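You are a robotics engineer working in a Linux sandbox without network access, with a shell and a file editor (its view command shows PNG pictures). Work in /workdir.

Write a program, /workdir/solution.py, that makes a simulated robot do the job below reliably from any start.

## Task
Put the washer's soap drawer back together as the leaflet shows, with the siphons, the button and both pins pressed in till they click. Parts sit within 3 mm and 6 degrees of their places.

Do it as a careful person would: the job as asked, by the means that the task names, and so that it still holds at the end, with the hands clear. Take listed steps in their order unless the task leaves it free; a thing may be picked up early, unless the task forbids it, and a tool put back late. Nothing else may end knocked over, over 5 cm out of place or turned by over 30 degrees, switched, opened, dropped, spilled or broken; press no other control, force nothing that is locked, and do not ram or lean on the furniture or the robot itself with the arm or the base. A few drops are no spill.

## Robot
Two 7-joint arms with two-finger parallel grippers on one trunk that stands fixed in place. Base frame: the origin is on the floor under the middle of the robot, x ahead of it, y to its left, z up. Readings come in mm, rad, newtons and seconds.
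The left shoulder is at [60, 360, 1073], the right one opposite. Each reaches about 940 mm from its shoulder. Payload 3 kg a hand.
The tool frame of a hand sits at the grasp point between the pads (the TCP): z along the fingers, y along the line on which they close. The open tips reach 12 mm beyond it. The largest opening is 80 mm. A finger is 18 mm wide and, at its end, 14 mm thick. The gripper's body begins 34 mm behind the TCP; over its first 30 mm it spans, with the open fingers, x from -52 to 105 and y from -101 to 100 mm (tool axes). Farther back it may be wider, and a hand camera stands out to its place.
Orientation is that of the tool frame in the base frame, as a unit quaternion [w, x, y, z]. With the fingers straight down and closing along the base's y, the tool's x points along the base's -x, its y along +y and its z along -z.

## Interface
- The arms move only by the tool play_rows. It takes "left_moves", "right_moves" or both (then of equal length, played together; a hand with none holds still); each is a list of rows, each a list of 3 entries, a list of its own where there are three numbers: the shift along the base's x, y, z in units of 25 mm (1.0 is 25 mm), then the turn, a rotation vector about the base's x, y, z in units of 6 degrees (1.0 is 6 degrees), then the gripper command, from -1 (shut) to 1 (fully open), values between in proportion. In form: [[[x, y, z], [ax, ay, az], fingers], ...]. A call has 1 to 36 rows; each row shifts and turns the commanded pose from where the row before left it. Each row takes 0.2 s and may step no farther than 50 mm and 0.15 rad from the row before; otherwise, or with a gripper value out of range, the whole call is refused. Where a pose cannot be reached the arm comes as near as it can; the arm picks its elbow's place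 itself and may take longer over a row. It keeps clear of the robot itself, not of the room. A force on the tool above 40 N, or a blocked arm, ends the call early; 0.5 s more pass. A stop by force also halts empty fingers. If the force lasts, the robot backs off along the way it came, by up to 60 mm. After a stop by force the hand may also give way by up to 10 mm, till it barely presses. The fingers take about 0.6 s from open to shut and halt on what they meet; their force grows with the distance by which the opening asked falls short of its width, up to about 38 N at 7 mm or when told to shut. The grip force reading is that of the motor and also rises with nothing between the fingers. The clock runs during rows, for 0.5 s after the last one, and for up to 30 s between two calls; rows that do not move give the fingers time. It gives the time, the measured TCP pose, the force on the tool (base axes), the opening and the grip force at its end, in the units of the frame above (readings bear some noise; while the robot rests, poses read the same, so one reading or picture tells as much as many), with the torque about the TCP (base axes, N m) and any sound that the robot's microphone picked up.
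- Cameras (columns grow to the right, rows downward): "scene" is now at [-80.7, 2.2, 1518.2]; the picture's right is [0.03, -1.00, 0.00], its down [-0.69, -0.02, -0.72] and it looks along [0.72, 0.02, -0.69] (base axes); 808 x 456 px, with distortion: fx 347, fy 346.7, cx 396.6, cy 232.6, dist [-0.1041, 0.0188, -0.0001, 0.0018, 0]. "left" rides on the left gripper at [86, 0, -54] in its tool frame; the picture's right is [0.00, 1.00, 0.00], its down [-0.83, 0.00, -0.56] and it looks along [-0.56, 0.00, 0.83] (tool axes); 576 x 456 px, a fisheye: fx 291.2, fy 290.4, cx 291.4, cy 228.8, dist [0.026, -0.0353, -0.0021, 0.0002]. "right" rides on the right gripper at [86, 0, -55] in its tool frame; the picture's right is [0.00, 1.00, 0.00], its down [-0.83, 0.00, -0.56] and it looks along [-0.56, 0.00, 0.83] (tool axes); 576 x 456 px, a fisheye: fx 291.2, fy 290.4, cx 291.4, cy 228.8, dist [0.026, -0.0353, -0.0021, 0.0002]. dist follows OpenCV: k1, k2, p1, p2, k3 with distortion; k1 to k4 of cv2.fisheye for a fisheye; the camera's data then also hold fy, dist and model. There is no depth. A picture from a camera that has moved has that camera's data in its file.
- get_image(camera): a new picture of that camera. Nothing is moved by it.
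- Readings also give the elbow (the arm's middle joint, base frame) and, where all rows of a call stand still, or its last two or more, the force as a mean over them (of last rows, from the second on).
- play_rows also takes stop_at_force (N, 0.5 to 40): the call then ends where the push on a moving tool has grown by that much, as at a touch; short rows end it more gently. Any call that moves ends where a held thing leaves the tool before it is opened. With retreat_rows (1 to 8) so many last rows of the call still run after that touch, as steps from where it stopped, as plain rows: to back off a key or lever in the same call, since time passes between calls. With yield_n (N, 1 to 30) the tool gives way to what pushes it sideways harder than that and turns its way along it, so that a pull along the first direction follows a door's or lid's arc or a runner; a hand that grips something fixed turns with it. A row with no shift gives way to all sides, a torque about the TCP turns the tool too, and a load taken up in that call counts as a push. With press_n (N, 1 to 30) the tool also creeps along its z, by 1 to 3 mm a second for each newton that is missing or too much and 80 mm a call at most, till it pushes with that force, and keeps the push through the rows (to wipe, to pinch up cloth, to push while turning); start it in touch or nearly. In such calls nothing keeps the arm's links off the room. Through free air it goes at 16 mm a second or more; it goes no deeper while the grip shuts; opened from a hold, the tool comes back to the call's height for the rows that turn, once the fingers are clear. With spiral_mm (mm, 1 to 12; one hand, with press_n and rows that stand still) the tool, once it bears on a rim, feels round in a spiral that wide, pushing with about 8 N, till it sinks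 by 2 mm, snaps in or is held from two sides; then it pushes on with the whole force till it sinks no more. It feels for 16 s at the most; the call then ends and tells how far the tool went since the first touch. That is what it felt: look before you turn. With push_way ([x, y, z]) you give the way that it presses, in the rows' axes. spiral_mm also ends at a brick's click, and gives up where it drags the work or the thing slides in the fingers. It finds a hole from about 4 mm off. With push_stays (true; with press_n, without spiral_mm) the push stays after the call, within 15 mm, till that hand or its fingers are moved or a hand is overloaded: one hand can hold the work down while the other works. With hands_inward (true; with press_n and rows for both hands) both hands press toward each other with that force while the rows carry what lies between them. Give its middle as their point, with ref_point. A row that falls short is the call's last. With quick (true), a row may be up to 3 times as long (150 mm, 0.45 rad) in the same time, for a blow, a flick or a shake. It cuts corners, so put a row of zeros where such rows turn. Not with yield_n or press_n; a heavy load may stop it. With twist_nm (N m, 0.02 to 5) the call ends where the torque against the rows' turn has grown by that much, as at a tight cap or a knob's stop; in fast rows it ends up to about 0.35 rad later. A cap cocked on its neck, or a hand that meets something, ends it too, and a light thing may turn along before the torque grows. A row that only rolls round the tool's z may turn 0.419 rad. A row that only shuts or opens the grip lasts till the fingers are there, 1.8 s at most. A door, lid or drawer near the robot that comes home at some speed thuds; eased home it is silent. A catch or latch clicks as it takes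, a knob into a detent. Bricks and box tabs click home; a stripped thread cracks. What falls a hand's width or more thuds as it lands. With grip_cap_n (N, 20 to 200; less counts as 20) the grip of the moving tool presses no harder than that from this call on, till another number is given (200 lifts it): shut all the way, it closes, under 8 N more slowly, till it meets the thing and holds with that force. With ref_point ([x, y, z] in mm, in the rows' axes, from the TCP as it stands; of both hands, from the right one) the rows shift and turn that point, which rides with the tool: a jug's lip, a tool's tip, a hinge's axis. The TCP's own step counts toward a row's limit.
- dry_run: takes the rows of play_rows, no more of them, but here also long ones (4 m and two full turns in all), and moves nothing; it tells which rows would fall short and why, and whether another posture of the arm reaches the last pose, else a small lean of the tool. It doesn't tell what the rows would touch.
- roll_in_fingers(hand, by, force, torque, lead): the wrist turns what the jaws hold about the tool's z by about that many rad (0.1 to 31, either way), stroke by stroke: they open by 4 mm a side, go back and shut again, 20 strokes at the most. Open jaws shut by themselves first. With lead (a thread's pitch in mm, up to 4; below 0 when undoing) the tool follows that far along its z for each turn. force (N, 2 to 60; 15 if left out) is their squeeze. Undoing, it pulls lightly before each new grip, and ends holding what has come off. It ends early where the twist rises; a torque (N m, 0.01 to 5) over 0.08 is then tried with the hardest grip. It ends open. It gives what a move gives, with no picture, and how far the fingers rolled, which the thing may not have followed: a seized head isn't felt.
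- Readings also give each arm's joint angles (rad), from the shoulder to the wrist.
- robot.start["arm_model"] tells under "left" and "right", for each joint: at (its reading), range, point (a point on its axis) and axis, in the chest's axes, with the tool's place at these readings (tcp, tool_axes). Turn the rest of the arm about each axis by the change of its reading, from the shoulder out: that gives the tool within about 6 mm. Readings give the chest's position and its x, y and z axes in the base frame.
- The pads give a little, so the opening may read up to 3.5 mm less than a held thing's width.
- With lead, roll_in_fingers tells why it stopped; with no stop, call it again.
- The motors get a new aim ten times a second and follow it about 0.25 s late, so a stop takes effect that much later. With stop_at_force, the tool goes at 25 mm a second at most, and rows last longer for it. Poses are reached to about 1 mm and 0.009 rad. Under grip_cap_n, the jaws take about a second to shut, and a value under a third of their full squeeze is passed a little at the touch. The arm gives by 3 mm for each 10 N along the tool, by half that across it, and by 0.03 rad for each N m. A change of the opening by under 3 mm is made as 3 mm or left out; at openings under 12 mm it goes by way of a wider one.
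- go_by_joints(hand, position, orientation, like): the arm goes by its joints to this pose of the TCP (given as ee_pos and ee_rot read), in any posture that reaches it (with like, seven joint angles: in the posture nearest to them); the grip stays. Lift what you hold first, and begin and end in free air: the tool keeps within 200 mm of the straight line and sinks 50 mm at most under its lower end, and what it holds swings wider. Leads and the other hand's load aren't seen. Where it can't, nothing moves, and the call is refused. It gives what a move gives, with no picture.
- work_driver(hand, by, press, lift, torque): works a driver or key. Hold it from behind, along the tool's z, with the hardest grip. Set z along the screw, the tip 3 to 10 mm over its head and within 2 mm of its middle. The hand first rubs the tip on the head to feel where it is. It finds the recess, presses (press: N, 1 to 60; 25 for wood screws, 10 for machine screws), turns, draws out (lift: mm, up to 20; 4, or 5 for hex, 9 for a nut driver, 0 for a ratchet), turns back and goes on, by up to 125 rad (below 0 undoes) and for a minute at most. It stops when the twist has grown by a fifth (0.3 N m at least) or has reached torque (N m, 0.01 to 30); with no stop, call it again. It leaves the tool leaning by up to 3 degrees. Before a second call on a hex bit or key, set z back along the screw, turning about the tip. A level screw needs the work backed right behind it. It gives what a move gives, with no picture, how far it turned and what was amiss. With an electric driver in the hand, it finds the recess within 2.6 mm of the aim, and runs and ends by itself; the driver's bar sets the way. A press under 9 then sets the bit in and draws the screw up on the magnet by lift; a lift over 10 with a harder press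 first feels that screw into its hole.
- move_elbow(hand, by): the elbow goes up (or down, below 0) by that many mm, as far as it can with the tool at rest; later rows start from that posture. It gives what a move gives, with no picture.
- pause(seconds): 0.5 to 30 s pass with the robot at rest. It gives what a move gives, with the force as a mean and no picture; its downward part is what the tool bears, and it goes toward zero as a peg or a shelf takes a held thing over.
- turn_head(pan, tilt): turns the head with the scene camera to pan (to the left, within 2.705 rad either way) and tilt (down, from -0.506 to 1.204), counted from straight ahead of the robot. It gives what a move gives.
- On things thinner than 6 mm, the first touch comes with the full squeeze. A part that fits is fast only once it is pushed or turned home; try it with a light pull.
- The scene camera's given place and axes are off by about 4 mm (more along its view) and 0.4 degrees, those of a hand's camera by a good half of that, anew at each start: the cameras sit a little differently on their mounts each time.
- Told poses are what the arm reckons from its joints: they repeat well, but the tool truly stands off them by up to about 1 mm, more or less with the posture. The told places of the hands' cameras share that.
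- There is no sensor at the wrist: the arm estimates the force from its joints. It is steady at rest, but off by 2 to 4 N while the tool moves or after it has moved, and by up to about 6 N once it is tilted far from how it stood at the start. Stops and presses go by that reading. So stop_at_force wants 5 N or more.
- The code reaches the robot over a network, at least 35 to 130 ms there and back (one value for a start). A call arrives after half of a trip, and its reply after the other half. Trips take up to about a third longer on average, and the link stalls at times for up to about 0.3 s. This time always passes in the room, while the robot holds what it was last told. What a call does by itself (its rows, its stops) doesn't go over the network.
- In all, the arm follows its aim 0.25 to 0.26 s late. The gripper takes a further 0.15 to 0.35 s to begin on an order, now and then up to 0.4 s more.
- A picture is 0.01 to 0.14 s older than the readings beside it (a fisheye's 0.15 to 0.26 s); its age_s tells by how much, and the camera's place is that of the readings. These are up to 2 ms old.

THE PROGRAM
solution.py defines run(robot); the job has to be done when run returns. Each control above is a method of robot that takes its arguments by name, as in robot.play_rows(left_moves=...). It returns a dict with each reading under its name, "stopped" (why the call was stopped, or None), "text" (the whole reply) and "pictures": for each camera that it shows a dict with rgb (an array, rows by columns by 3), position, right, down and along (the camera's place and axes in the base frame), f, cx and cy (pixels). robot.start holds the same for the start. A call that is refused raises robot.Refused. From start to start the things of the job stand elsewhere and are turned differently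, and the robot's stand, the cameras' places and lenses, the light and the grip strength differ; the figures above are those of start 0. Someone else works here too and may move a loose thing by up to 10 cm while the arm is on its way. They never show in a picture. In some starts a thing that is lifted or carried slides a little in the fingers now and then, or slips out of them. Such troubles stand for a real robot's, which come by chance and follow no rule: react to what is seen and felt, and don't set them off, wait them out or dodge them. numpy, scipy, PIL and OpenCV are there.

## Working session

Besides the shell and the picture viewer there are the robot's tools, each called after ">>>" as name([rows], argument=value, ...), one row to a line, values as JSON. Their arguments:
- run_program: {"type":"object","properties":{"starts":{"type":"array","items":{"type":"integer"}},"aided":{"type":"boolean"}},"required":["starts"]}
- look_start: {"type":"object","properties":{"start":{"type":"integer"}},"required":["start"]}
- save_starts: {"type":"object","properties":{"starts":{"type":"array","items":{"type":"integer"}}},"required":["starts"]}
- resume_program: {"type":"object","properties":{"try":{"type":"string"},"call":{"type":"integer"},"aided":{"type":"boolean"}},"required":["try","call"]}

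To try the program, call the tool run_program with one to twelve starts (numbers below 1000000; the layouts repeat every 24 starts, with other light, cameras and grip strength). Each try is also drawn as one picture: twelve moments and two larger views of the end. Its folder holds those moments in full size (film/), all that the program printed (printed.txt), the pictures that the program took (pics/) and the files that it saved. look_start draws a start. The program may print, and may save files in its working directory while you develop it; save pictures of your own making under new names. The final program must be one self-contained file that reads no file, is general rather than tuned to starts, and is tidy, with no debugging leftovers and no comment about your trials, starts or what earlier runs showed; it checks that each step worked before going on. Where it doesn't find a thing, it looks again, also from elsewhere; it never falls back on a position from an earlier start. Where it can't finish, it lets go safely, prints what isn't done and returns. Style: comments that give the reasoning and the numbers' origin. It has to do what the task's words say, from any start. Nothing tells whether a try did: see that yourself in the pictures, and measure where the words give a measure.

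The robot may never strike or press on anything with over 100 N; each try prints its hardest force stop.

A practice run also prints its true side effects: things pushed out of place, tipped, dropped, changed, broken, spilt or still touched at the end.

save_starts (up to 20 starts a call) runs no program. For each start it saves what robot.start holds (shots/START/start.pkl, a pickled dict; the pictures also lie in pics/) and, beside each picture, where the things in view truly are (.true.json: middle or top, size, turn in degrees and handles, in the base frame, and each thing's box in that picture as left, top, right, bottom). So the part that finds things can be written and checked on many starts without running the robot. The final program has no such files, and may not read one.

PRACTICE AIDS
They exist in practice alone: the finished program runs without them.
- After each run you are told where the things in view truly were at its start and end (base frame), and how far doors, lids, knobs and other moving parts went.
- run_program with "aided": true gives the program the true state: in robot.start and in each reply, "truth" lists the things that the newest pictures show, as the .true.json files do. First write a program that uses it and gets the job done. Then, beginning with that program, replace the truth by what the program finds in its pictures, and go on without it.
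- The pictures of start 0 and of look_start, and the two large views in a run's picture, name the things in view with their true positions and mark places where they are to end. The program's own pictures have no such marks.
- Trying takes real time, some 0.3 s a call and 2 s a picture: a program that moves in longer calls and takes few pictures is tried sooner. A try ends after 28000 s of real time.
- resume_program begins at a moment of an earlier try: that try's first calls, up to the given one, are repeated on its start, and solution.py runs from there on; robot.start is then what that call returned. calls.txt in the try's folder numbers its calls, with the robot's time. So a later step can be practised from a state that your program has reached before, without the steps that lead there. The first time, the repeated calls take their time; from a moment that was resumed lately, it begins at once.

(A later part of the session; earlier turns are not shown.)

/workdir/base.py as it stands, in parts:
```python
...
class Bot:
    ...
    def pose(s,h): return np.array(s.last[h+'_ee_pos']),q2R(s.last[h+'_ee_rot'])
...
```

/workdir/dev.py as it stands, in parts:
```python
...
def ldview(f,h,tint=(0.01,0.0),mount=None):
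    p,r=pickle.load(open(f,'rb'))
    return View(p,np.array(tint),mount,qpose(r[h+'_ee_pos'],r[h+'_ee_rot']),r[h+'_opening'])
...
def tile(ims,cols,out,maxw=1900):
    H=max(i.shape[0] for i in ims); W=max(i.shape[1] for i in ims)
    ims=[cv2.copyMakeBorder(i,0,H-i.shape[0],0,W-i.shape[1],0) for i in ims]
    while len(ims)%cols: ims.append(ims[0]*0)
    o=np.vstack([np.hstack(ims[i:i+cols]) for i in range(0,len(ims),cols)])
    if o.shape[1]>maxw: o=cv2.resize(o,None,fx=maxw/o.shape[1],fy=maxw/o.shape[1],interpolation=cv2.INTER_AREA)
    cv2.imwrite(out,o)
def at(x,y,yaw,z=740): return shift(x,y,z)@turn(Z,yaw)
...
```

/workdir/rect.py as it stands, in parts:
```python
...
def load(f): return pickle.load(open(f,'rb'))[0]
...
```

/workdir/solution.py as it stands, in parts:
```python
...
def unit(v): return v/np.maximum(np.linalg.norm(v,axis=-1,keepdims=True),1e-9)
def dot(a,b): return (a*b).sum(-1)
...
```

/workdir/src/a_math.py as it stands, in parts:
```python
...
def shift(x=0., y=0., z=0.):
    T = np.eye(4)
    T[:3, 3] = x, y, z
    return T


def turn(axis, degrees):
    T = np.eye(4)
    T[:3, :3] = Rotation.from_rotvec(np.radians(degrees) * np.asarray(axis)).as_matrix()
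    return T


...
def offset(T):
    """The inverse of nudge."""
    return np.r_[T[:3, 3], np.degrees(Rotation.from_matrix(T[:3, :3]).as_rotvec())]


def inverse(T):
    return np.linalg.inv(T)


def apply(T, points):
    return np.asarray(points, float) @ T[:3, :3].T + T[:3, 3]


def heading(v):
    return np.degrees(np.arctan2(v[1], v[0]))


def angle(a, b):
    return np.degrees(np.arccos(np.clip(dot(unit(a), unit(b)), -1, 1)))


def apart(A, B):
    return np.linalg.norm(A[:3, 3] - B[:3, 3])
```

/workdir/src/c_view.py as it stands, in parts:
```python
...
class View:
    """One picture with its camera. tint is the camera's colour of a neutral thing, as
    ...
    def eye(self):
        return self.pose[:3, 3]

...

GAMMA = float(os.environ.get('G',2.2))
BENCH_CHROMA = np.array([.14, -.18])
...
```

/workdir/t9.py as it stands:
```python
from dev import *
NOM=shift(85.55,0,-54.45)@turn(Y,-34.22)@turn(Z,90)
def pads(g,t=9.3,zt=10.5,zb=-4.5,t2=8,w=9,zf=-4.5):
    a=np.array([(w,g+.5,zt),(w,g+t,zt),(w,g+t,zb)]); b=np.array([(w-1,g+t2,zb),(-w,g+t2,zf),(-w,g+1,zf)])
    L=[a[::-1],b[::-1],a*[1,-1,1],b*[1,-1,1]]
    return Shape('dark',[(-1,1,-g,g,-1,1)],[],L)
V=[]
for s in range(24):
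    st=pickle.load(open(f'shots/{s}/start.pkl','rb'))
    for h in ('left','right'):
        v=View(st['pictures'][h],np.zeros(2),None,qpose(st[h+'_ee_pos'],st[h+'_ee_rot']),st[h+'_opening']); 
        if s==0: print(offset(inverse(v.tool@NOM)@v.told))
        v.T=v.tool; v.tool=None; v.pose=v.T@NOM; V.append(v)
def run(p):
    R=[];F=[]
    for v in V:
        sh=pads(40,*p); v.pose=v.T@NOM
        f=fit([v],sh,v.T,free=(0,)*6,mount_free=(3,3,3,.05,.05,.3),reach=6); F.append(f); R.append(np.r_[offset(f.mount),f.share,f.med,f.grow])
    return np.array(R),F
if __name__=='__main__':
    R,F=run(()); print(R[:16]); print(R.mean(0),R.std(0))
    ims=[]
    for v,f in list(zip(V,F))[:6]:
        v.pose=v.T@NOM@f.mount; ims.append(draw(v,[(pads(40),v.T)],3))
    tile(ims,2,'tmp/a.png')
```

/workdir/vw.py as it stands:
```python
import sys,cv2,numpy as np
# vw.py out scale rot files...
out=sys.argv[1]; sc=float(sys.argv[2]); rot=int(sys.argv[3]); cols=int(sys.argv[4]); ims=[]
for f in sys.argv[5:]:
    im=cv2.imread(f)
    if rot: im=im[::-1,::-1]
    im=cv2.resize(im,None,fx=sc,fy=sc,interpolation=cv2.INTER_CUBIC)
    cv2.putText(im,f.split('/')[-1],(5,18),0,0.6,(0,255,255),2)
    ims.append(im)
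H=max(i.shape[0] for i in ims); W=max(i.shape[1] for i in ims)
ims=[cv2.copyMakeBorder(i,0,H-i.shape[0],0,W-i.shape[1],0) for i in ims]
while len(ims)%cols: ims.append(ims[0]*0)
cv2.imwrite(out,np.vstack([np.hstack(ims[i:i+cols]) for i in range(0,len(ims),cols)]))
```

View /workdir/tmp/a.png

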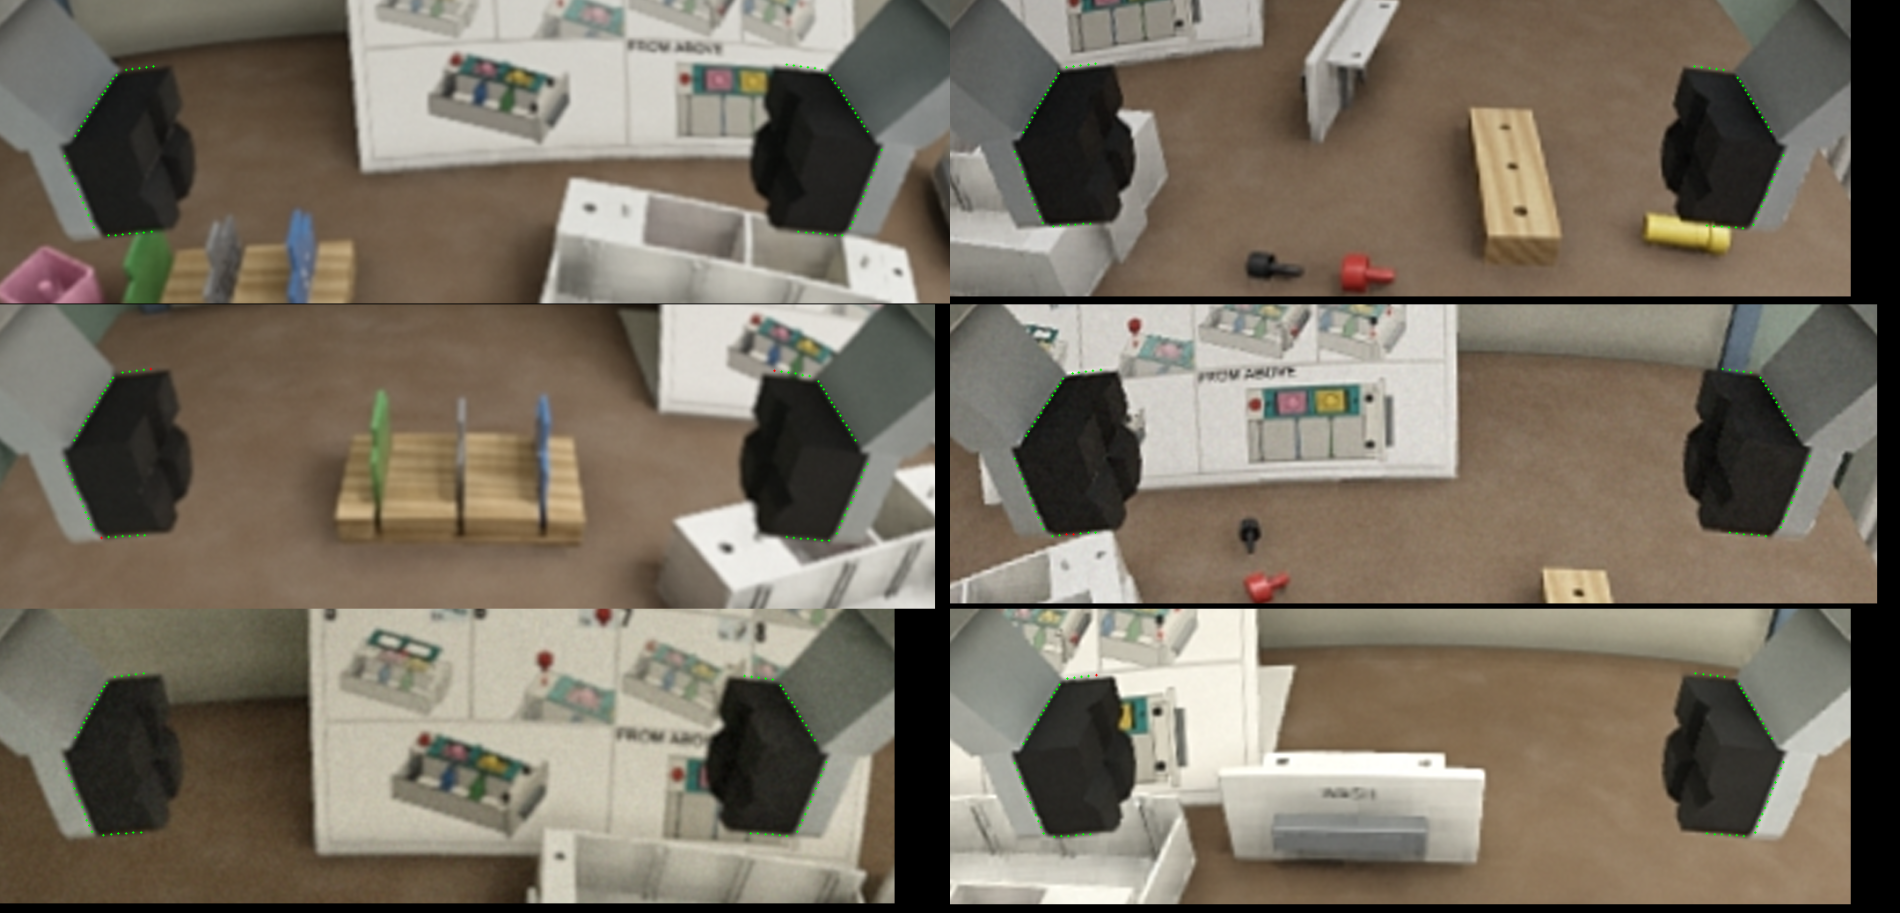

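```bash
cd /workdir && cat > t10.py <<'EOF'
from t9 import *
D='runs/007_start15/'
names=[f'body{i}' for i in range(4)]+[f'tongue{i}' for i in range(3)]
W=[ldview(D+n+'.pkl','left') for n in names]
for v in W:
    T=v.tool; v.tool=None; v.pose=T@NOM
    f=fit([v],pads(40),T,free=(0,)*6,mount_free=(3,3,3,.05,.05,.3),reach=6); print(offset(f.mount),f.share); v.tool=T
MF=f.mount
T=at(728,112,106)@shift(-3.5)
for v in W: v.pose=v.tool@NOM
for free,mf in (((30,30,0,0,0,30),(3,3,3,.3,.3,.3)),((30,30,5,0,0,30),(3,3,3,.3,.3,.3)),((30,30,5,1,1,30),(3,3,3,1,1,1))):
    f=fit(W,BODY,T,free=free,mount_free=mf); print('multi',offset(f.mount),offset(inverse(T)@f.pose),f.share,f.med)
for v in W: v.pose=v.tool@NOM@MF
for v in W:
    g=fit([v],BODY,T,free=(5,5,5,2,2,2)); print(offset(g.pose@inverse(T)@shift(*T[:3,3]))[:3]-T[:3,3],offset(inverse(T)@g.pose)[3:],g.share,round(heading(-v.tool[:3,0])),v.tool[:3,2])
EOF
python t10.py
```

```text
[-0.5   0.67  1.24 -0.    0.02  0.05]
[ 0.06 -0.75 -0.24 -0.05 -0.04  0.02]
[-0.94 -0.52  2.91 -0.   -0.   -0.26] 1.0
[-0.95 -0.44  2.92 -0.   -0.   -0.29] 1.0
[-1.06 -0.48  2.97  0.   -0.01 -0.34] 0.9333333333333333
[-0.91 -0.53  3.09  0.   -0.   -0.17] 0.9733333333333334
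[-0.92 -0.51  2.99  0.   -0.   -0.24] 0.8933333333333333
[-0.94 -0.5   2.95  0.   -0.01 -0.25] 0.9333333333333333
[-0.92 -0.52  2.98  0.   -0.   -0.22] 0.9066666666666666
multi [-1.14  0.98  0.31  0.01  0.06 -0.34] [ 0.12 -0.33  0.    0.    0.    0.23] 0.8999679384418082 0.3044203110694539
multi [-0.99  0.25  1.26 -0.05  0.01 -0.33] [ 0.12 -0.23 -1.01  0.    0.    0.18] 0.9081373172282263 0.27507644235679046
multi [-0.95  0.3   1.31 -0.02 -0.01 -0.34] [ 0.18 -0.18 -1.15  0.04 -0.07  0.18] 0.9090041361756284 0.2847048480724199
[-0.27  0.25 -2.78] [ 0.08 -0.11  0.13] 0.9440993788819876 16 [-0.32 -0.09 -0.94]
[ 0.13  0.36 -2.83] [0.02 0.04 0.07] 0.942652329749104 -74 [-0.05  0.15 -0.99]
[-0.21  0.03 -2.94] [-0.04  0.05  0.12] 0.9226415094339623 -164 [-0.09 -0.03 -1.  ]
[ 0.11  0.67 -3.6 ] [ 0.03 -0.16  0.1 ] 0.9729206963249516 90 [-0.    0.02 -1.  ]
[ 0.5  -1.15 -3.  ] [ 0.04 -0.07 -0.01] 0.828042328042328 -74 [ 0.07 -0.26 -0.96]
[ 0.25 -0.19 -3.58] [ 0.02 -0.37 -0.14] 0.7724358974358975 -40 [ 0.2  -0.17 -0.96]
[-0.1  -0.8  -2.71] [-0.13  0.03  0.03] 0.9546599496221663 -110 [-0.09 -0.26 -0.96]
```

```bash
cd /workdir && python - <<'EOF'
import pickle,numpy as np
st=pickle.load(open('shots/15/start.pkl','rb'))
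print(st.keys())
for h in ('left','right'):
    m=st['arm_model'][h]; print(type(m), m if not isinstance(m,dict) else {k:v for k,v in m.items()})
EOF
cat runs/006_start15/printed.txt | head -30; cat ex3.py; cat runs/008_start15/calls.txt | head -20
```

```text
dict_keys(['stopped', 'text', 't', 'left_ee_pos', 'left_ee_rot', 'left_wrist_force', 'left_ft_torque', 'left_opening', 'left_finger_force', 'left_joint angles', 'left_elbow', 'right_ee_pos', 'right_ee_rot', 'right_wrist_force', 'right_ft_torque', 'right_opening', 'right_finger_force', 'right_joint angles', 'right_elbow', 'chest position', 'chest axes', 'head pan, tilt', 'pictures', 'arm_model'])
<class 'dict'> {'at': [0.02304, -0.06475, 0.04224, 2.32234, 0.00332, 0.88436, 0.06248], 'range': [[-2.86234, 2.86234], [-1.72788, 1.72788], [-2.86234, 2.86234], [0.10472, 3.03687], [-2.86234, 2.86234], [-0.57596, 3.12414], [-3.64774, 2.07694]], 'point': [[60.0, 360.0, 0.0], [60.0, 360.0, 0.0], [39.6, 360.5, 315.3], [121.7, 355.1, 320.7], [470.3, 332.8, 141.0], [470.3, 332.8, 141.0], [558.1, 327.3, 33.9]], 'axis': [[0.0, 0.0, -1.0], [0.023, 0.9997, 0.0], [0.0646, -0.0015, -0.9979], [0.0651, 0.9979, 0.0027], [-0.7717, 0.0486, 0.6341], [0.063, 0.998, 0.0001], [0.0004, -0.0001, 1.0]], 'slides': [False, False, False, False, False, False, False], 'tcp': [558.0, 327.3, -66.1], 'tool_axes': [[-1.0, 0.0005, 0.0004], [0.0005, 1.0, 0.0001], [-0.0004, 0.0001, -1.0]]}
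<class 'dict'> {'at': [0.27105, 0.32166, 0.08517, 1.62525, -0.02897, 1.1952, 0.36303], 'range': [[-2.86234, 2.86234], [-1.72788, 1.72788], [-2.86234, 2.86234], [0.10472, 3.03687], [-2.86234, 2.86234], [-0.57596, 3.12414], [-3.64774, 2.07694]], 'point': [[60.0, -360.0, 0.0], [60.0, -360.0, 0.0], [156.3, -333.2, 299.8], [229.5, -305.6, 273.8], [592.7, -170.4, 209.9], [592.7, -170.4, 209.9], [675.0, -139.2, 103.0]], 'axis': [[0.0, 0.0, 1.0], [-0.2678, 0.9635, 0.0], [0.3046, 0.0847, 0.9487], [-0.3446, 0.9384, 0.0269], [0.8701, 0.33, -0.3662], [-0.3547, 0.935, 0.0], [0.0006, 0.0002, -1.0]], 'slides': [False, False, False, False, False, False, False], 'tcp': [675.1, -139.1, 3.0], 'tool_axes': [[-1.0, 0.0005, -0.0006], [0.0005, 1.0, 0.0002], [0.0006, 0.0002, -1.0]]}
move right [ 450 -450 1050] err [-0.3  0.5 -0.3] [ 0.23 -0.23  0.  ] None t 2.4 []
move left [737  85 900] err [0.9 1.3 1.2] [-0.25  0.04  0.13] None t 5.8 []
t: 5.8
left_ee_pos: [737.9, 86.3, 901.2]
left_ee_rot: [0.023, 0.819, -0.572, 0.031]
left_wrist_force: [-0.7, 0.4, 0.8]
left_ft_torque: [-0.18, -0.05, -0.05]
left_opening: 80.0
left_finger_force: 0.1
left_joint angles: [0.686, 0.773, -0.412, 1.44, 0.421, 0.965, 2.073]
left_elbow: [293.1, 212.0, 1247.1]
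right_ee_pos: [449.6, -449.0, 1050.1]
right_ee_rot: [0.001, 0.0, 1.0, 0.0]
right_wrist_force: [-1.4, -0.3, 0.8]
right_ft_torque: [0.07, 0.04, 0.02]
right_opening: 80.0
right_finger_force: 0.1
right_joint angles: [-0.023, -0.436, -0.194, 2.567, -0.096, 1.004, -0.147]
right_elbow: [-0.2, -374.0, 1394.0]
left joints allow a turn about the tool's z of: [6.283, 0.0]
chest position: [-0.3, 0.2, 1073.2]
chest axes: [[1.0, 0.0, 0.0001], [0.0, 1.0, -0.0001], [-0.0001, 0.0001, 1.0]]
head pan, tilt: [0.14, 0.812]
move left [800 354 900] err [-14.2 -48.9  -0.5] [ 3.26 -2.59 19.19] None t 9.0 []
t: 9.0
left_ee_pos: [785.8, 305.1, 899.5]
left_ee_rot: [-0.183, -0.169, 0.969, -0.007]
left_wrist_force: [2.3, -0.1, 0.9]
left_ft_torque: [-0.03, 0.22, 0.1]
left_opening: 80.0
def run(robot):
    b=Bot(robot)
    b.g['right']=1
    R=Rz(110)@Ry(4.2)@DOWN
    b.move('right',[450,-450,1050],DOWN)
    r=b.move('left',[737,85,900],R); print(r['text'])
    r=b.move('left',[800,354,900],Ry(24)@DOWN); print(r['text'])
    r=robot.dry_run(left_moves=b.rows('left',[450,450,1050],DOWN)); print(r)
    r=b.move('left',[450,450,1050],DOWN); print(r['text'])
    r=b.move('right',[594,-100,900],Rz(-80)@DOWN); print(r['text'])
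    r=b.move('right',[683,-308,900],Ry(24)@DOWN); print(r['text'])
1 2.4 s play_rows
2 4.0 s play_rows
3 4.8 s play_rows
4 5.6 s play_rows
5 6.4 s play_rows
6 7.2 s play_rows
7 8.0 s play_rows
8 8.8 s play_rows
9 9.6 s play_rows
10 10.4 s play_rows
11 11.2 s play_rows
12 12.1 s play_rows
13 12.8 s play_rows
14 13.7 s play_rows
15 14.5 s play_rows
16 15.3 s play_rows
17 16.1 s play_rows
18 16.9 s play_rows
19 17.7 s play_rows
20 18.5 s play_rows
```

```bash
cd /workdir && cat > src/d_arm.py <<'EOF'
# ---------------------------------------------------------------------- arms

BENCH = 740.                        # height of the bench top
DOWN = np.diag([-1., 1, -1, 1])     # fingers down, the camera on the robot's side


class Trouble(Exception):
    """A step did not work out; the message says what was seen or felt."""


def facing(x, y, z, way, back=0.):
    """A tool pose whose camera looks along the heading way, the fingers tilted back toward it."""
    return shift(x, y, z) @ turn(Z, way) @ turn(Y, back) @ DOWN


def posture(side, poses):
    """Shoulder-to-wrist distance and joints 5 to 7 (rad) with the elbow up. side is 1 for the
    left arm, -1 for the right. The link lengths are those of the robot's arm model."""
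    poses = np.reshape(poses, (-1, 4, 4))
    upper, lower, bend = np.hypot(316, 82.5), np.hypot(384, 82.5), np.arctan2(82.5, 384)
    z = poses[:, :3, 2]
    flange = poses[:, :3, 3] - 207 * z - [60, 360 * side, 1073]
    square = lambda v, to: unit(v - dot(v, to)[:, None] * to)
    link = square(flange, z)
    for _ in range(6):   # the 88 mm wrist link and the forearm depend on each other
        wrist = flange - 88 * link
        reach = np.linalg.norm(wrist, axis=1)
        out, d = unit(wrist), np.clip(reach, 150, upper + lower - .01)
        up = square(Z, out)
        dip = bend + np.arccos((lower ** 2 + d ** 2 - upper ** 2) / (2 * lower * d))
        forearm = out * np.cos(dip)[:, None] - up * np.sin(dip)[:, None]
        link = unit(link + 2 * square(forearm, z))
    about = lambda a, b, axis: np.arctan2(dot(np.cross(a, b), axis), dot(a, b))
    elbow_axis, wrist_axis = np.cross(up, out), np.cross(link, z)
    q7 = -side * about(wrist_axis, poses[:, :3, 1], z)
    return (reach, -side * about(elbow_axis, wrist_axis, forearm),
            np.arctan2(dot(forearm, link), dot(forearm, z)), (q7 + 1.25 * np.pi) % (2 * np.pi) - 1.25 * np.pi)


def within_reach(side, poses, spare=0.):
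    """The arm stretches to 719 mm. The joint ranges are the arm model's less about 0.3 rad,
    since the arm picks its elbow's place itself."""
    reach, q5, q6, q7 = posture(side, poses)
    return ((reach < 715 - spare) & (reach > 260) & (np.abs(q5) < 2.3) & (q6 > -.1) & (q6 < 2.7)
            & (q7 > -3.35) & (q7 < 1.8))


def line(A, B, turns=0, step=45., twist=8.):
    """Poses from A to B: the fingers swing the short way while the tool rolls about them."""
    swing = unit(np.cross(A[:3, 2], B[:3, 2])) * angle(A[:3, 2], B[:3, 2])
    roll = heading((inverse(turn(swing, 1.) @ A) @ B)[:3, 0]) + 360 * turns
    n = int(np.ceil(max(1, apart(A, B) / step, np.hypot(np.linalg.norm(swing), roll) / twist)))
    s = np.linspace(0, 1, n + 1)[:, None]
    poses = np.tile(np.eye(4), (n + 1, 1, 1))
    poses[:, :3, :3] = (Rotation.from_rotvec(s * np.radians(swing)) * Rotation.from_matrix(A[:3, :3])
                        * Rotation.from_rotvec(s * np.radians(roll) * Z)).as_matrix()
    poses[:, :3, 3] = A[:3, 3] + s * (B - A)[:3, 3]
    return poses


class Arm:
    def __init__(self, robot, readings, name):
        self.robot, self.readings, self.name = robot, readings, name
        self.side = 1 if name == 'left' else -1
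        self.asked = 80.
        self.aim = self.pose
        self.tint = np.zeros(2)
        self.mount = inverse(self.pose) @ View(robot.start['pictures'][name], self.tint).pose

    def reading(self, what):
        return self.readings[self.name + '_' + what]

    @property
    def pose(self):
        T = shift(*self.reading('ee_pos'))
        T[:3, :3] = Rotation.from_quat(np.roll(self.reading('ee_rot'), -1)).as_matrix()
        return T

    def play(self, poses, **options):
        """Run through these poses, a row each. Returns the last reply."""
        poses = np.array([self.aim, *poses])
        turns = Rotation.from_matrix(poses[1:, :3, :3] @ poses[:-1, :3, :3].transpose(0, 2, 1)).as_rotvec()
        rows = [[(s / 25).tolist(), (np.degrees(t) / 6).tolist(), self.asked / 40 - 1]
                for s, t in zip(np.diff(poses[:, :3, 3], axis=0), turns)]
        for i in range(0, len(rows), 36):
            reply = self.robot.play_rows(**{self.name + '_moves': rows[i:i + 36]}, **options)
            self.readings.update(reply)
            if reply['stopped']:
                break
        self.aim = self.pose if reply['stopped'] else poses[-1]
        return reply

    def way(self, A, B, **pace):
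        """The line from A to B that keeps the last joint farthest inside its range."""
        best = None
        for turns in (0, -1, 1):
            poses = line(A, B, turns, **pace)
            q7 = np.unwrap(posture(self.side, poses)[3])
            excess = max(0, q7[1:].max() - 2.05, -3.62 - q7[1:].min())
            if best is None or excess < best[0] - .05:
                best = excess, poses[1:]
            if not excess:
                break
        return best[1]

    def move(self, *goals, step=45., twist=8., rest=0, **options):
        poses, here = [], self.aim
        for goal in goals:
            poses += list(self.way(here, goal, step=step, twist=twist))
            here = goal
        return self.play(poses + [here] * rest, **options)

    def fingers(self, opening, rows=3, **options):
        self.asked = float(np.clip(opening, 0, 80))
        self.play([self.aim] * rows, **options)
        return self.reading('opening')

    def look(self):
        picture = self.robot.get_image(camera=self.name)['pictures'][self.name]
        view = View(picture, self.tint, None, self.pose, self.reading('opening'))
        view.pose = self.pose @ self.mount
        return view


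EOF
cat > x_common.py <<'EOF'
import os, pickle
np.set_printoptions(precision=2,suppress=True,linewidth=170)
def truths(r):
    T={}
    for t in r['truth']:
        n=t['name']
        if n in T and np.linalg.norm(np.subtract(T[n]['centre'],t['centre']))>3: n+='2'
        T.setdefault(n,t)
    return T
def snap(arm,name):
    r=arm.robot.get_image(camera=arm.name); p=r['pictures'][arm.name]
    d={k:v for k,v in arm.readings.items() if k not in('pictures','arm_model','truth')}; d['aim']=arm.aim; d['truth']=r.get('truth'); d['hand']=arm.name
    pickle.dump((p,d),open(name+'.pkl','wb')); cv2.imwrite(name+'.png',p['rgb'][:,:,::-1])
def extra(r): return [l for l in r['text'].split('\n') if not l.startswith(('t:','left_','right_','chest','head','left joints','right joints'))]
def at(x,y,yaw,z=740): return shift(x,y,z)@turn(Z,yaw)
EOF
cat > x5.py <<'EOF'
def run(robot):
    R=dict(robot.start); L,A=Arm(robot,R,'left'),Arm(robot,R,'right')
    A.move(facing(350,-560,1000,0))
    B=at(728,112,106)@shift(-3.5)
    T=B@facing(2,39,85,-90)
    L.move(shift(z=80)@T,T,rest=2); snap(L,'tr0')
    for i,d in enumerate([(0,0,0),(.4,0,0),(.4,0,0),(.4,0,0),(0,.4,0),(0,.4,0),(0,.4,0),(-1.2,0,0),(0,-1.2,0),(0,0,-10),(0,0,10),(0,0,25),(0,0,-25),(-20,0,0),(20,0,0)]):
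        L.move(shift(*d)@L.aim,rest=2); snap(L,f'tr{i+1}')
    L.fingers(0,5); snap(L,'shut')
    for name,P in (('bar',B@facing(105,10,80,-90)),('block',B@facing(-88,24,80,-90)),('bench',facing(600,250,765,0))):
        L.move(shift(z=60)@L.aim,shift(z=80)@P,P,rest=3); f0=np.array(L.reading('wrist_force'))
        r=L.move(shift(z=-20)@P,step=1.,stop_at_force=5); print(name,L.pose[:3,3],L.reading('wrist_force')-f0,r['stopped'],r['t'])
        for k in range(5):
            L.move(shift(z=-.7)@L.aim,rest=3); print('   ',L.pose[2,3],L.aim[2,3].round(1),L.reading('wrist_force')-f0)
    L.move(shift(z=100)@L.aim)
    L.move(facing(350,560,1000,0))
    P=facing(560,-250,765,0); A.fingers(0,5); A.move(shift(z=120)@P,P,rest=3); f0=np.array(A.reading('wrist_force'))
    r=A.move(shift(z=-20)@P,step=1.,stop_at_force=5); print('right',A.pose[:3,3],A.reading('wrist_force')-f0,r['stopped'],r['t'])
    for k in range(5):
        A.move(shift(z=-.7)@A.aim,rest=3); print('   ',A.pose[2,3],A.aim[2,3].round(1),A.reading('wrist_force')-f0)
    A.move(shift(z=100)@A.aim)
EOF
cat > mk.sh <<'EOF'
#!/bin/bash
cat src/*.py x_common.py "$@" > solution.py
EOF
chmod +x mk.sh; sed -i "s/GAMMA = float(os.environ.get('G',2.2))/GAMMA = 2.2/" src/c_view.py; ./mk.sh x5.py; python -c "import solution"
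```

```text
(no output)
```

>>> run_program(starts=[15], aided=true)

```text
start 15: the program ran to its end; ended at 94 s after 67 calls; force stops 1, the hardest at 40 N; side effects: none; picture: runs/009_start15/film.png
truly, at the start (base frame, mm): soap drawer body middle [728.0, 112.0, 772.0], turned 106.0 degrees; strainer middle [766.0, 354.0, 778.0], turned -59.0 degrees; gel gate middle [792.0, 311.0, 779.0], turned -59.0 degrees; prewash divider middle [741.0, 397.0, 778.0], turned -59.0 degrees; softener cup middle [483.0, 297.0, 762.0], turned -119.0 degrees; bleach cup middle [507.0, 482.0, 762.0], turned 77.0 degrees; cup cover middle [513.0, 138.0, 749.0], turned -93.0 degrees; drawer front middle [725.0, -137.0, 775.0], turned 176.0 degrees; softener siphon middle [590.0, -88.0, 751.0], turned 112.0 degrees; bleach siphon middle [520.0, 3.0, 751.0], turned 141.0 degrees; release button middle [648.0, -308.0, 751.0], turned -32.0 degrees; locking pin middle [484.0, -172.0, 748.0], turned -114.0 degrees; locking pin middle [661.0, -70.0, 748.0], turned -106.0 degrees; draining block middle [766.0, 354.0, 751.0], turned -59.0 degrees; pin holder middle [680.0, -250.0, 752.0], turned -90.0 degrees; leaflet middle [959.0, -3.0, 873.0], turned -85.0 degrees
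truly, at the end (base frame, mm): soap drawer body middle [689.0, 148.0, 772.0], turned 105.0 degrees; strainer middle [766.0, 354.0, 778.0], turned -59.0 degrees; gel gate middle [792.0, 311.0, 779.0], turned -59.0 degrees; prewash divider middle [741.0, 397.0, 778.0], turned -59.0 degrees; softener cup middle [483.0, 297.0, 762.0], turned -119.0 degrees; bleach cup middle [507.0, 482.0, 762.0], turned 77.0 degrees; cup cover middle [513.0, 138.0, 749.0], turned -93.0 degrees; drawer front middle [725.0, -137.0, 775.0], turned 176.0 degrees; softener siphon middle [590.0, -88.0, 751.0], turned 112.0 degrees; bleach siphon middle [520.0, 3.0, 751.0], turned 141.0 degrees; release button middle [648.0, -308.0, 751.0], turned -32.0 degrees; locking pin middle [484.0, -172.0, 748.0], turned -114.0 degrees; locking pin middle [661.0, -70.0, 748.0], turned -106.0 degrees; pin holder middle [680.0, -250.0, 752.0], turned -90.0 degrees
bar [690.  206.7 799.8] [ 0.4 -0.2  1.5] None 36.7
    799.1 799.3 [0.7 0.2 1. ]
    799.0 798.6 [0.5 0.2 1. ]
    797.8 797.9 [ 1.1 -0.8  1.1]
    796.9 797.2 [ 1.3 -1.   0.8]
    796.0 796.5 [1.6 0.  1.2]
block [729.8  17.7 799.9] [-0.1 -1.1  0.5] None 51.4
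    799.1 799.3 [ 0.  -0.6 -0.4]
    798.2 798.6 [-0.3 -1.4 -0.4]
    798.2 797.9 [-0.3 -1.5 -0.3]
    797.0 797.2 [ 1.2 -0.9  0.1]
    796.1 796.5 [ 0.5 -0.4  1.8]
bench [599.  251.8 807. ] [-0.6  0.4  0.5] stopped in row 4 (left hand): the force on the tool changed by as much as was asked; the commanded pose now lies on the row's line, as far along as the tool got 62.7
    806.9 806.3 [0.1 1.4 2.5]
    806.9 805.6 [-0.1  1.5  2.4]
    806.9 804.9 [-1.3  1.8  5.1]
    806.9 804.2 [-2.4  2.   7.2]
    806.9 803.5 [-3.   2.3  9.5]
right [ 558.9 -249.8  752.5] [0.6 2.  0.2] stopped in row 16 (right hand): the force on the tool changed by as much as was asked; the commanded pose now lies on the row's line, as far along as the tool got 85.2
    752.5 751.8 [-0.3  1.8  2.8]
    752.5 751.1 [-0.2  1.8  2.8]
    752.5 750.4 [-1.2  1.5  5.4]
    752.5 749.7 [-2.2  1.3  7.8]
    752.5 749.0 [-2.2  1.3  7.7]
```

```bash
cd /workdir && D=runs/009_start15 && python vw.py tmp/a.png 0.8 1 4 $D/tr0.png $D/tr1.png $D/tr9.png $D/tr10.png $D/tr11.png $D/tr13.png $D/tr15.png $D/shut.png; head -12 $D/printed.txt; head -8 $D/calls.txt
```

```text
bar [690.  206.7 799.8] [ 0.4 -0.2  1.5] None 36.7
    799.1 799.3 [0.7 0.2 1. ]
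    799.0 798.6 [0.5 0.2 1. ]
    797.8 797.9 [ 1.1 -0.8  1.1]
    796.9 797.2 [ 1.3 -1.   0.8]
    796.0 796.5 [1.6 0.  1.2]
block [729.8  17.7 799.9] [-0.1 -1.1  0.5] None 51.4
    799.1 799.3 [ 0.  -0.6 -0.4]
    798.2 798.6 [-0.3 -1.4 -0.4]
    798.2 797.9 [-0.3 -1.5 -0.3]
    797.0 797.2 [ 1.2 -0.9  0.1]
    796.1 796.5 [ 0.5 -0.4  1.8]
1 3.8 s play_rows
2 6.6 s play_rows
3 6.7 s get_image
4 7.9 s play_rows
5 8.0 s get_image
6 9.2 s play_rows
7 9.4 s get_image
8 10.7 s play_rows
```

View /workdir/tmp/a.png

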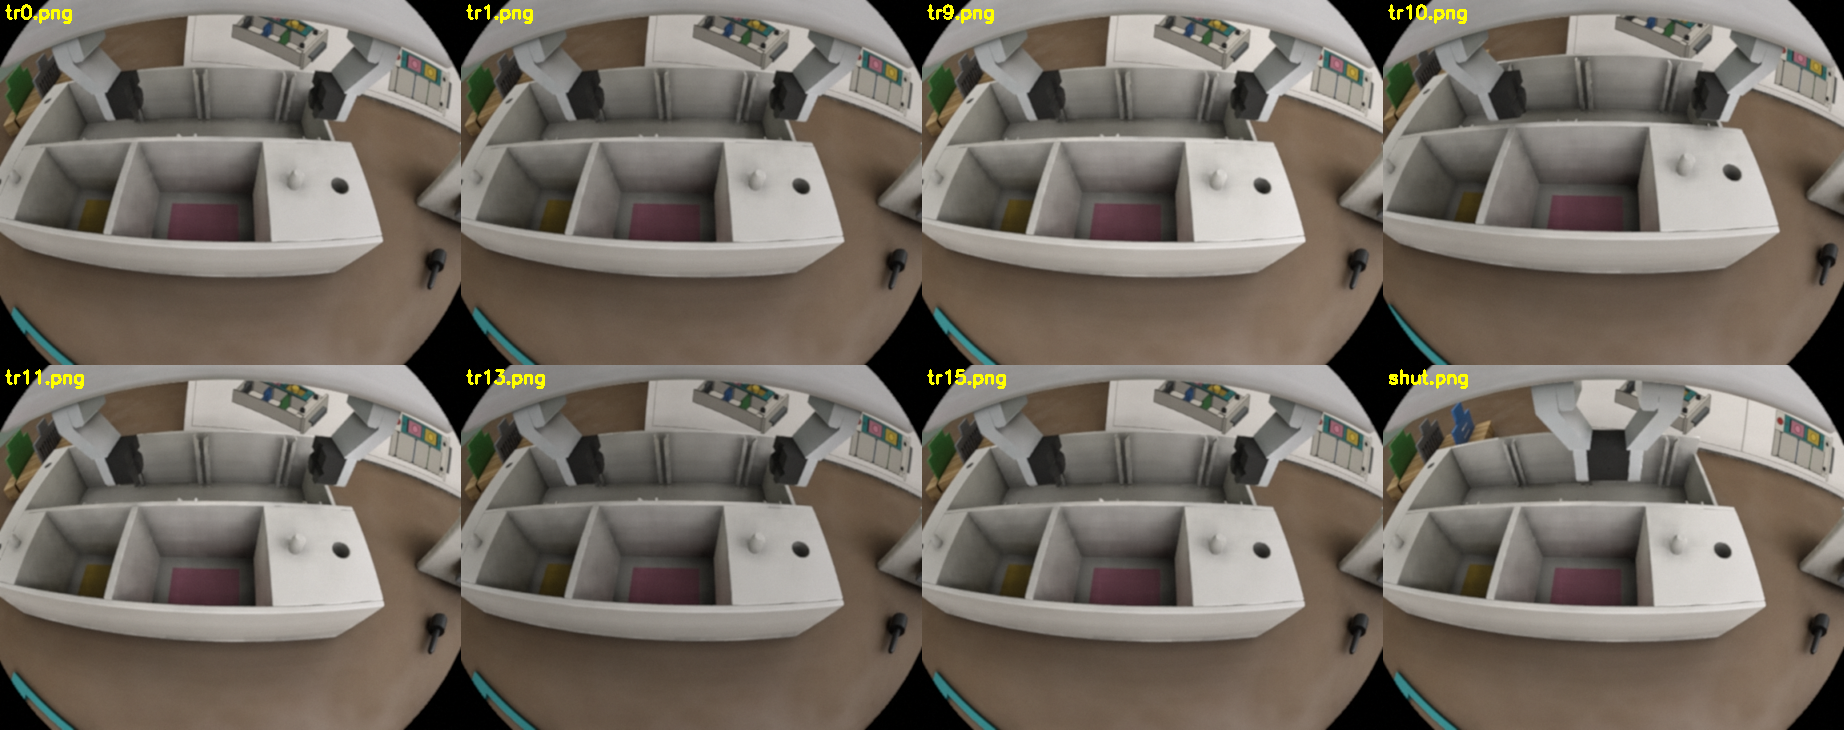

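View /workdir/runs/009_start15/film.png

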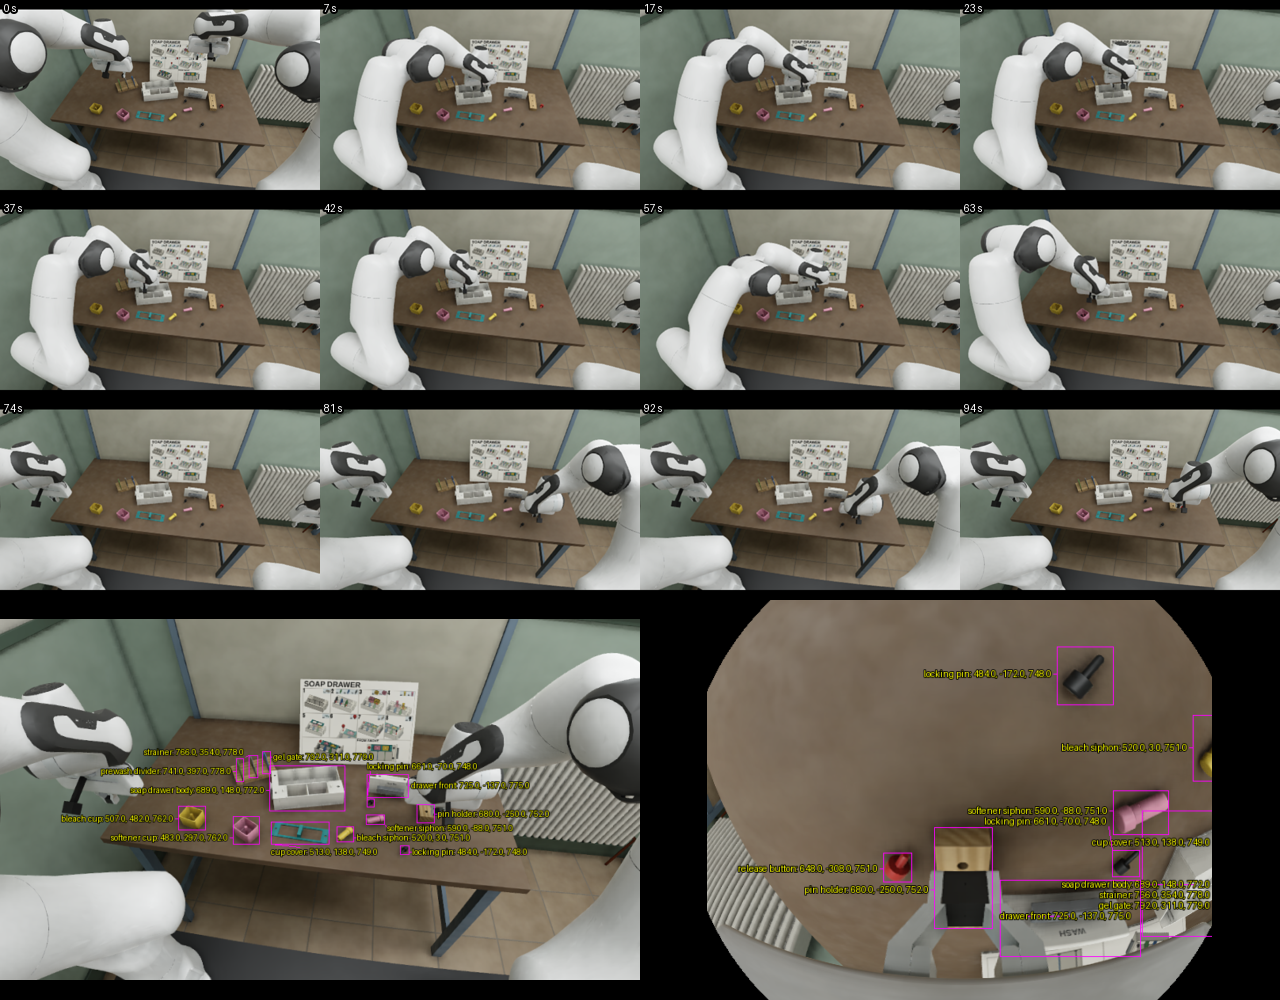

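```bash
cd /workdir && cat > t11.py <<'EOF'
from t9 import *
D='runs/009_start15/'
W=[ldview(D+f'tr{i}.pkl','left') for i in range(16)]
A=[pickle.load(open(D+f'tr{i}.pkl','rb'))[1]['aim'] for i in range(16)]
v=W[0];T=v.tool; v.tool=None; v.pose=T@NOM
f=fit([v],pads(40),T,free=(0,)*6,mount_free=(3,3,3,.05,.05,.3),reach=6); print(offset(f.mount),f.share); v.tool=T; MF=f.mount
T=at(689,148,105)@shift(-3.5)
for v,a in zip(W,A):
    v.pose=v.tool@NOM@MF
    g=fit([v],BODY,T,free=(5,5,5,2,2,2))
    ref=apply(inverse(T),v.tool[:3,3]) if v is W[0] else ref
    P=g.pose@shift(*ref); 
    Pa=a@inverse(v.tool)@P
    if v is W[0]: P0=P
    print('by reading',offset(inverse(shift(*P0[:3,3]))@P@inverse(P0)@shift(*P0[:3,3])),' by aim',offset(inverse(shift(*P0[:3,3]))@Pa@inverse(P0)@shift(*P0[:3,3])),round(g.share,2),g.pose[2,3].round(1))
print(pickle.load(open(D+f'tr0.pkl','rb'))[1]['truth'][0])
EOF
python t11.py
```

```text
[-0.5   0.67  1.24 -0.    0.02  0.05]
[ 0.06 -0.75 -0.24 -0.05 -0.04  0.02]
[-0.86 -0.47  2.92  0.   -0.   -0.15] 1.0
by reading [ 0.  0.  0.  0. -0. -0.]  by aim [-0.09  0.1   0.2  -0.15  0.21  0.26] 0.93 737.2
by reading [ 0.01 -0.09  0.02 -0.01 -0.01 -0.  ]  by aim [-0.08 -0.09  0.02 -0.16  0.2   0.25] 0.93 737.2
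by reading [ 0.04 -0.1   0.05 -0.01 -0.01 -0.01]  by aim [ 0.35 -0.1   0.05 -0.16  0.2   0.25] 0.92 737.2
by reading [ 0.18 -0.09  0.3  -0.    0.01 -0.  ]  by aim [-0.21 -0.3   0.1  -0.15  0.22  0.26] 0.93 737.5
by reading [ 0.08 -0.16  0.35 -0.    0.02 -0.01]  by aim [ 0.19 -0.27  0.05 -0.15  0.23  0.25] 0.92 737.6
by reading [ 0.09 -0.06  0.25 -0.01  0.02 -0.01]  by aim [ 0.2   0.13  0.06 -0.15  0.23  0.25] 0.93 737.5
by reading [ 0.18 -0.07  0.25 -0.    0.02 -0.  ]  by aim [ 0.19  0.52  0.05 -0.15  0.23  0.26] 0.93 737.5
by reading [ 0.   -0.05  0.03  0.    0.01 -0.  ]  by aim [ 0.31 -0.06  0.04 -0.14  0.22  0.25] 0.93 737.2
by reading [ 0.06  0.09  0.26 -0.01 -0.02 -0.01]  by aim [ 0.08  0.09  0.06 -0.15  0.19  0.25] 0.93 737.5
by reading [-0.14  0.06  0.15 -0.01 -0.02  0.  ]  by aim [-0.03 -0.15  0.15 -0.15  0.19  0.26] 0.93 737.3
by reading [-0.01  0.12  0.08 -0.01 -0.05  0.01]  by aim [ 0.04 -0.15  0.48 -0.16  0.16  0.27] 0.92 737.3
by reading [ 0.02 -0.03  0.18 -0.01 -0.01  0.  ]  by aim [ 0.13 -0.33  0.58 -0.15  0.2   0.26] 0.92 737.4
by reading [-0.03  0.06  0.24  0.    0.01 -0.03]  by aim [ 0.38  0.09 -0.06 -0.14  0.22  0.23] 0.95 737.4
by reading [ 0.18  0.2   0.   -0.   -0.01  0.  ]  by aim [ 0.48  0.3   0.4  -0.15  0.2   0.26] 0.91 737.2
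by reading [ 0.13 -0.15  0.31 -0.01  0.05  0.01]  by aim [ 0.33 -0.16  0.23 -0.15  0.26  0.27] 0.93 737.5
by reading [ 0.25  0.24  0.25 -0.   -0.01  0.  ]  by aim [ 0.05  0.24  0.35 -0.15  0.2   0.26] 0.92 737.5
{'name': 'soap drawer body', 'centre': [688.0, 150.0, 772.0], 'size': [237.0, 136.0, 64.0], 'yaw': 105.0, 'tilt': 0, 'foot_top_z': [740.0, 804.0]}
```

```bash
cd /workdir
cat > x6.py <<'EOF'
def run(robot):
    R=dict(robot.start); arms=[Arm(robot,R,'left'),Arm(robot,R,'right')]
    park=lambda a: facing(400,520*a.side,1060,0)
    for a in arms: a.move(shift(z=max(0,1060-a.aim[2,3]))@a.aim,park(a))
    for a in arms:
        for i,(x,y,az) in enumerate(((590,420,0),(590,130,0),(720,130,180),(720,400,180))):
            T=facing(x,y*a.side,1060,az,20); r=a.move(T,rest=1)
            if apart(a.pose,T)>3 or r['stopped']: print(a.name,i,a.pose[:3,3],extra(r))
            snap(a,f'{a.name}{i}')
        a.move(park(a))
EOF
./mk.sh x6.py; python - <<'EOF'
from dev import *
for s in (1,-1):
    for x,y,az in ((590,420,0),(590,130,0),(720,130,180),(720,400,180)):
        T=facing(x,y*s,1060,az,20); print(np.ravel(posture(s,T)),within_reach(s,T))
EOF
```

```text
[562.33  -0.03   1.49  -0.09] [ True]
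[598.06   0.12   1.52   0.34] [ True]
[570.77  -0.18   0.73  -2.67] [ True]
[529.98   0.04   0.64  -3.23] [ True]
[562.33  -0.03   1.49  -0.09] [ True]
[598.06   0.12   1.52   0.34] [ True]
[570.77  -0.18   0.73  -2.67] [ True]
[529.98   0.04   0.64  -3.23] [ True]
```

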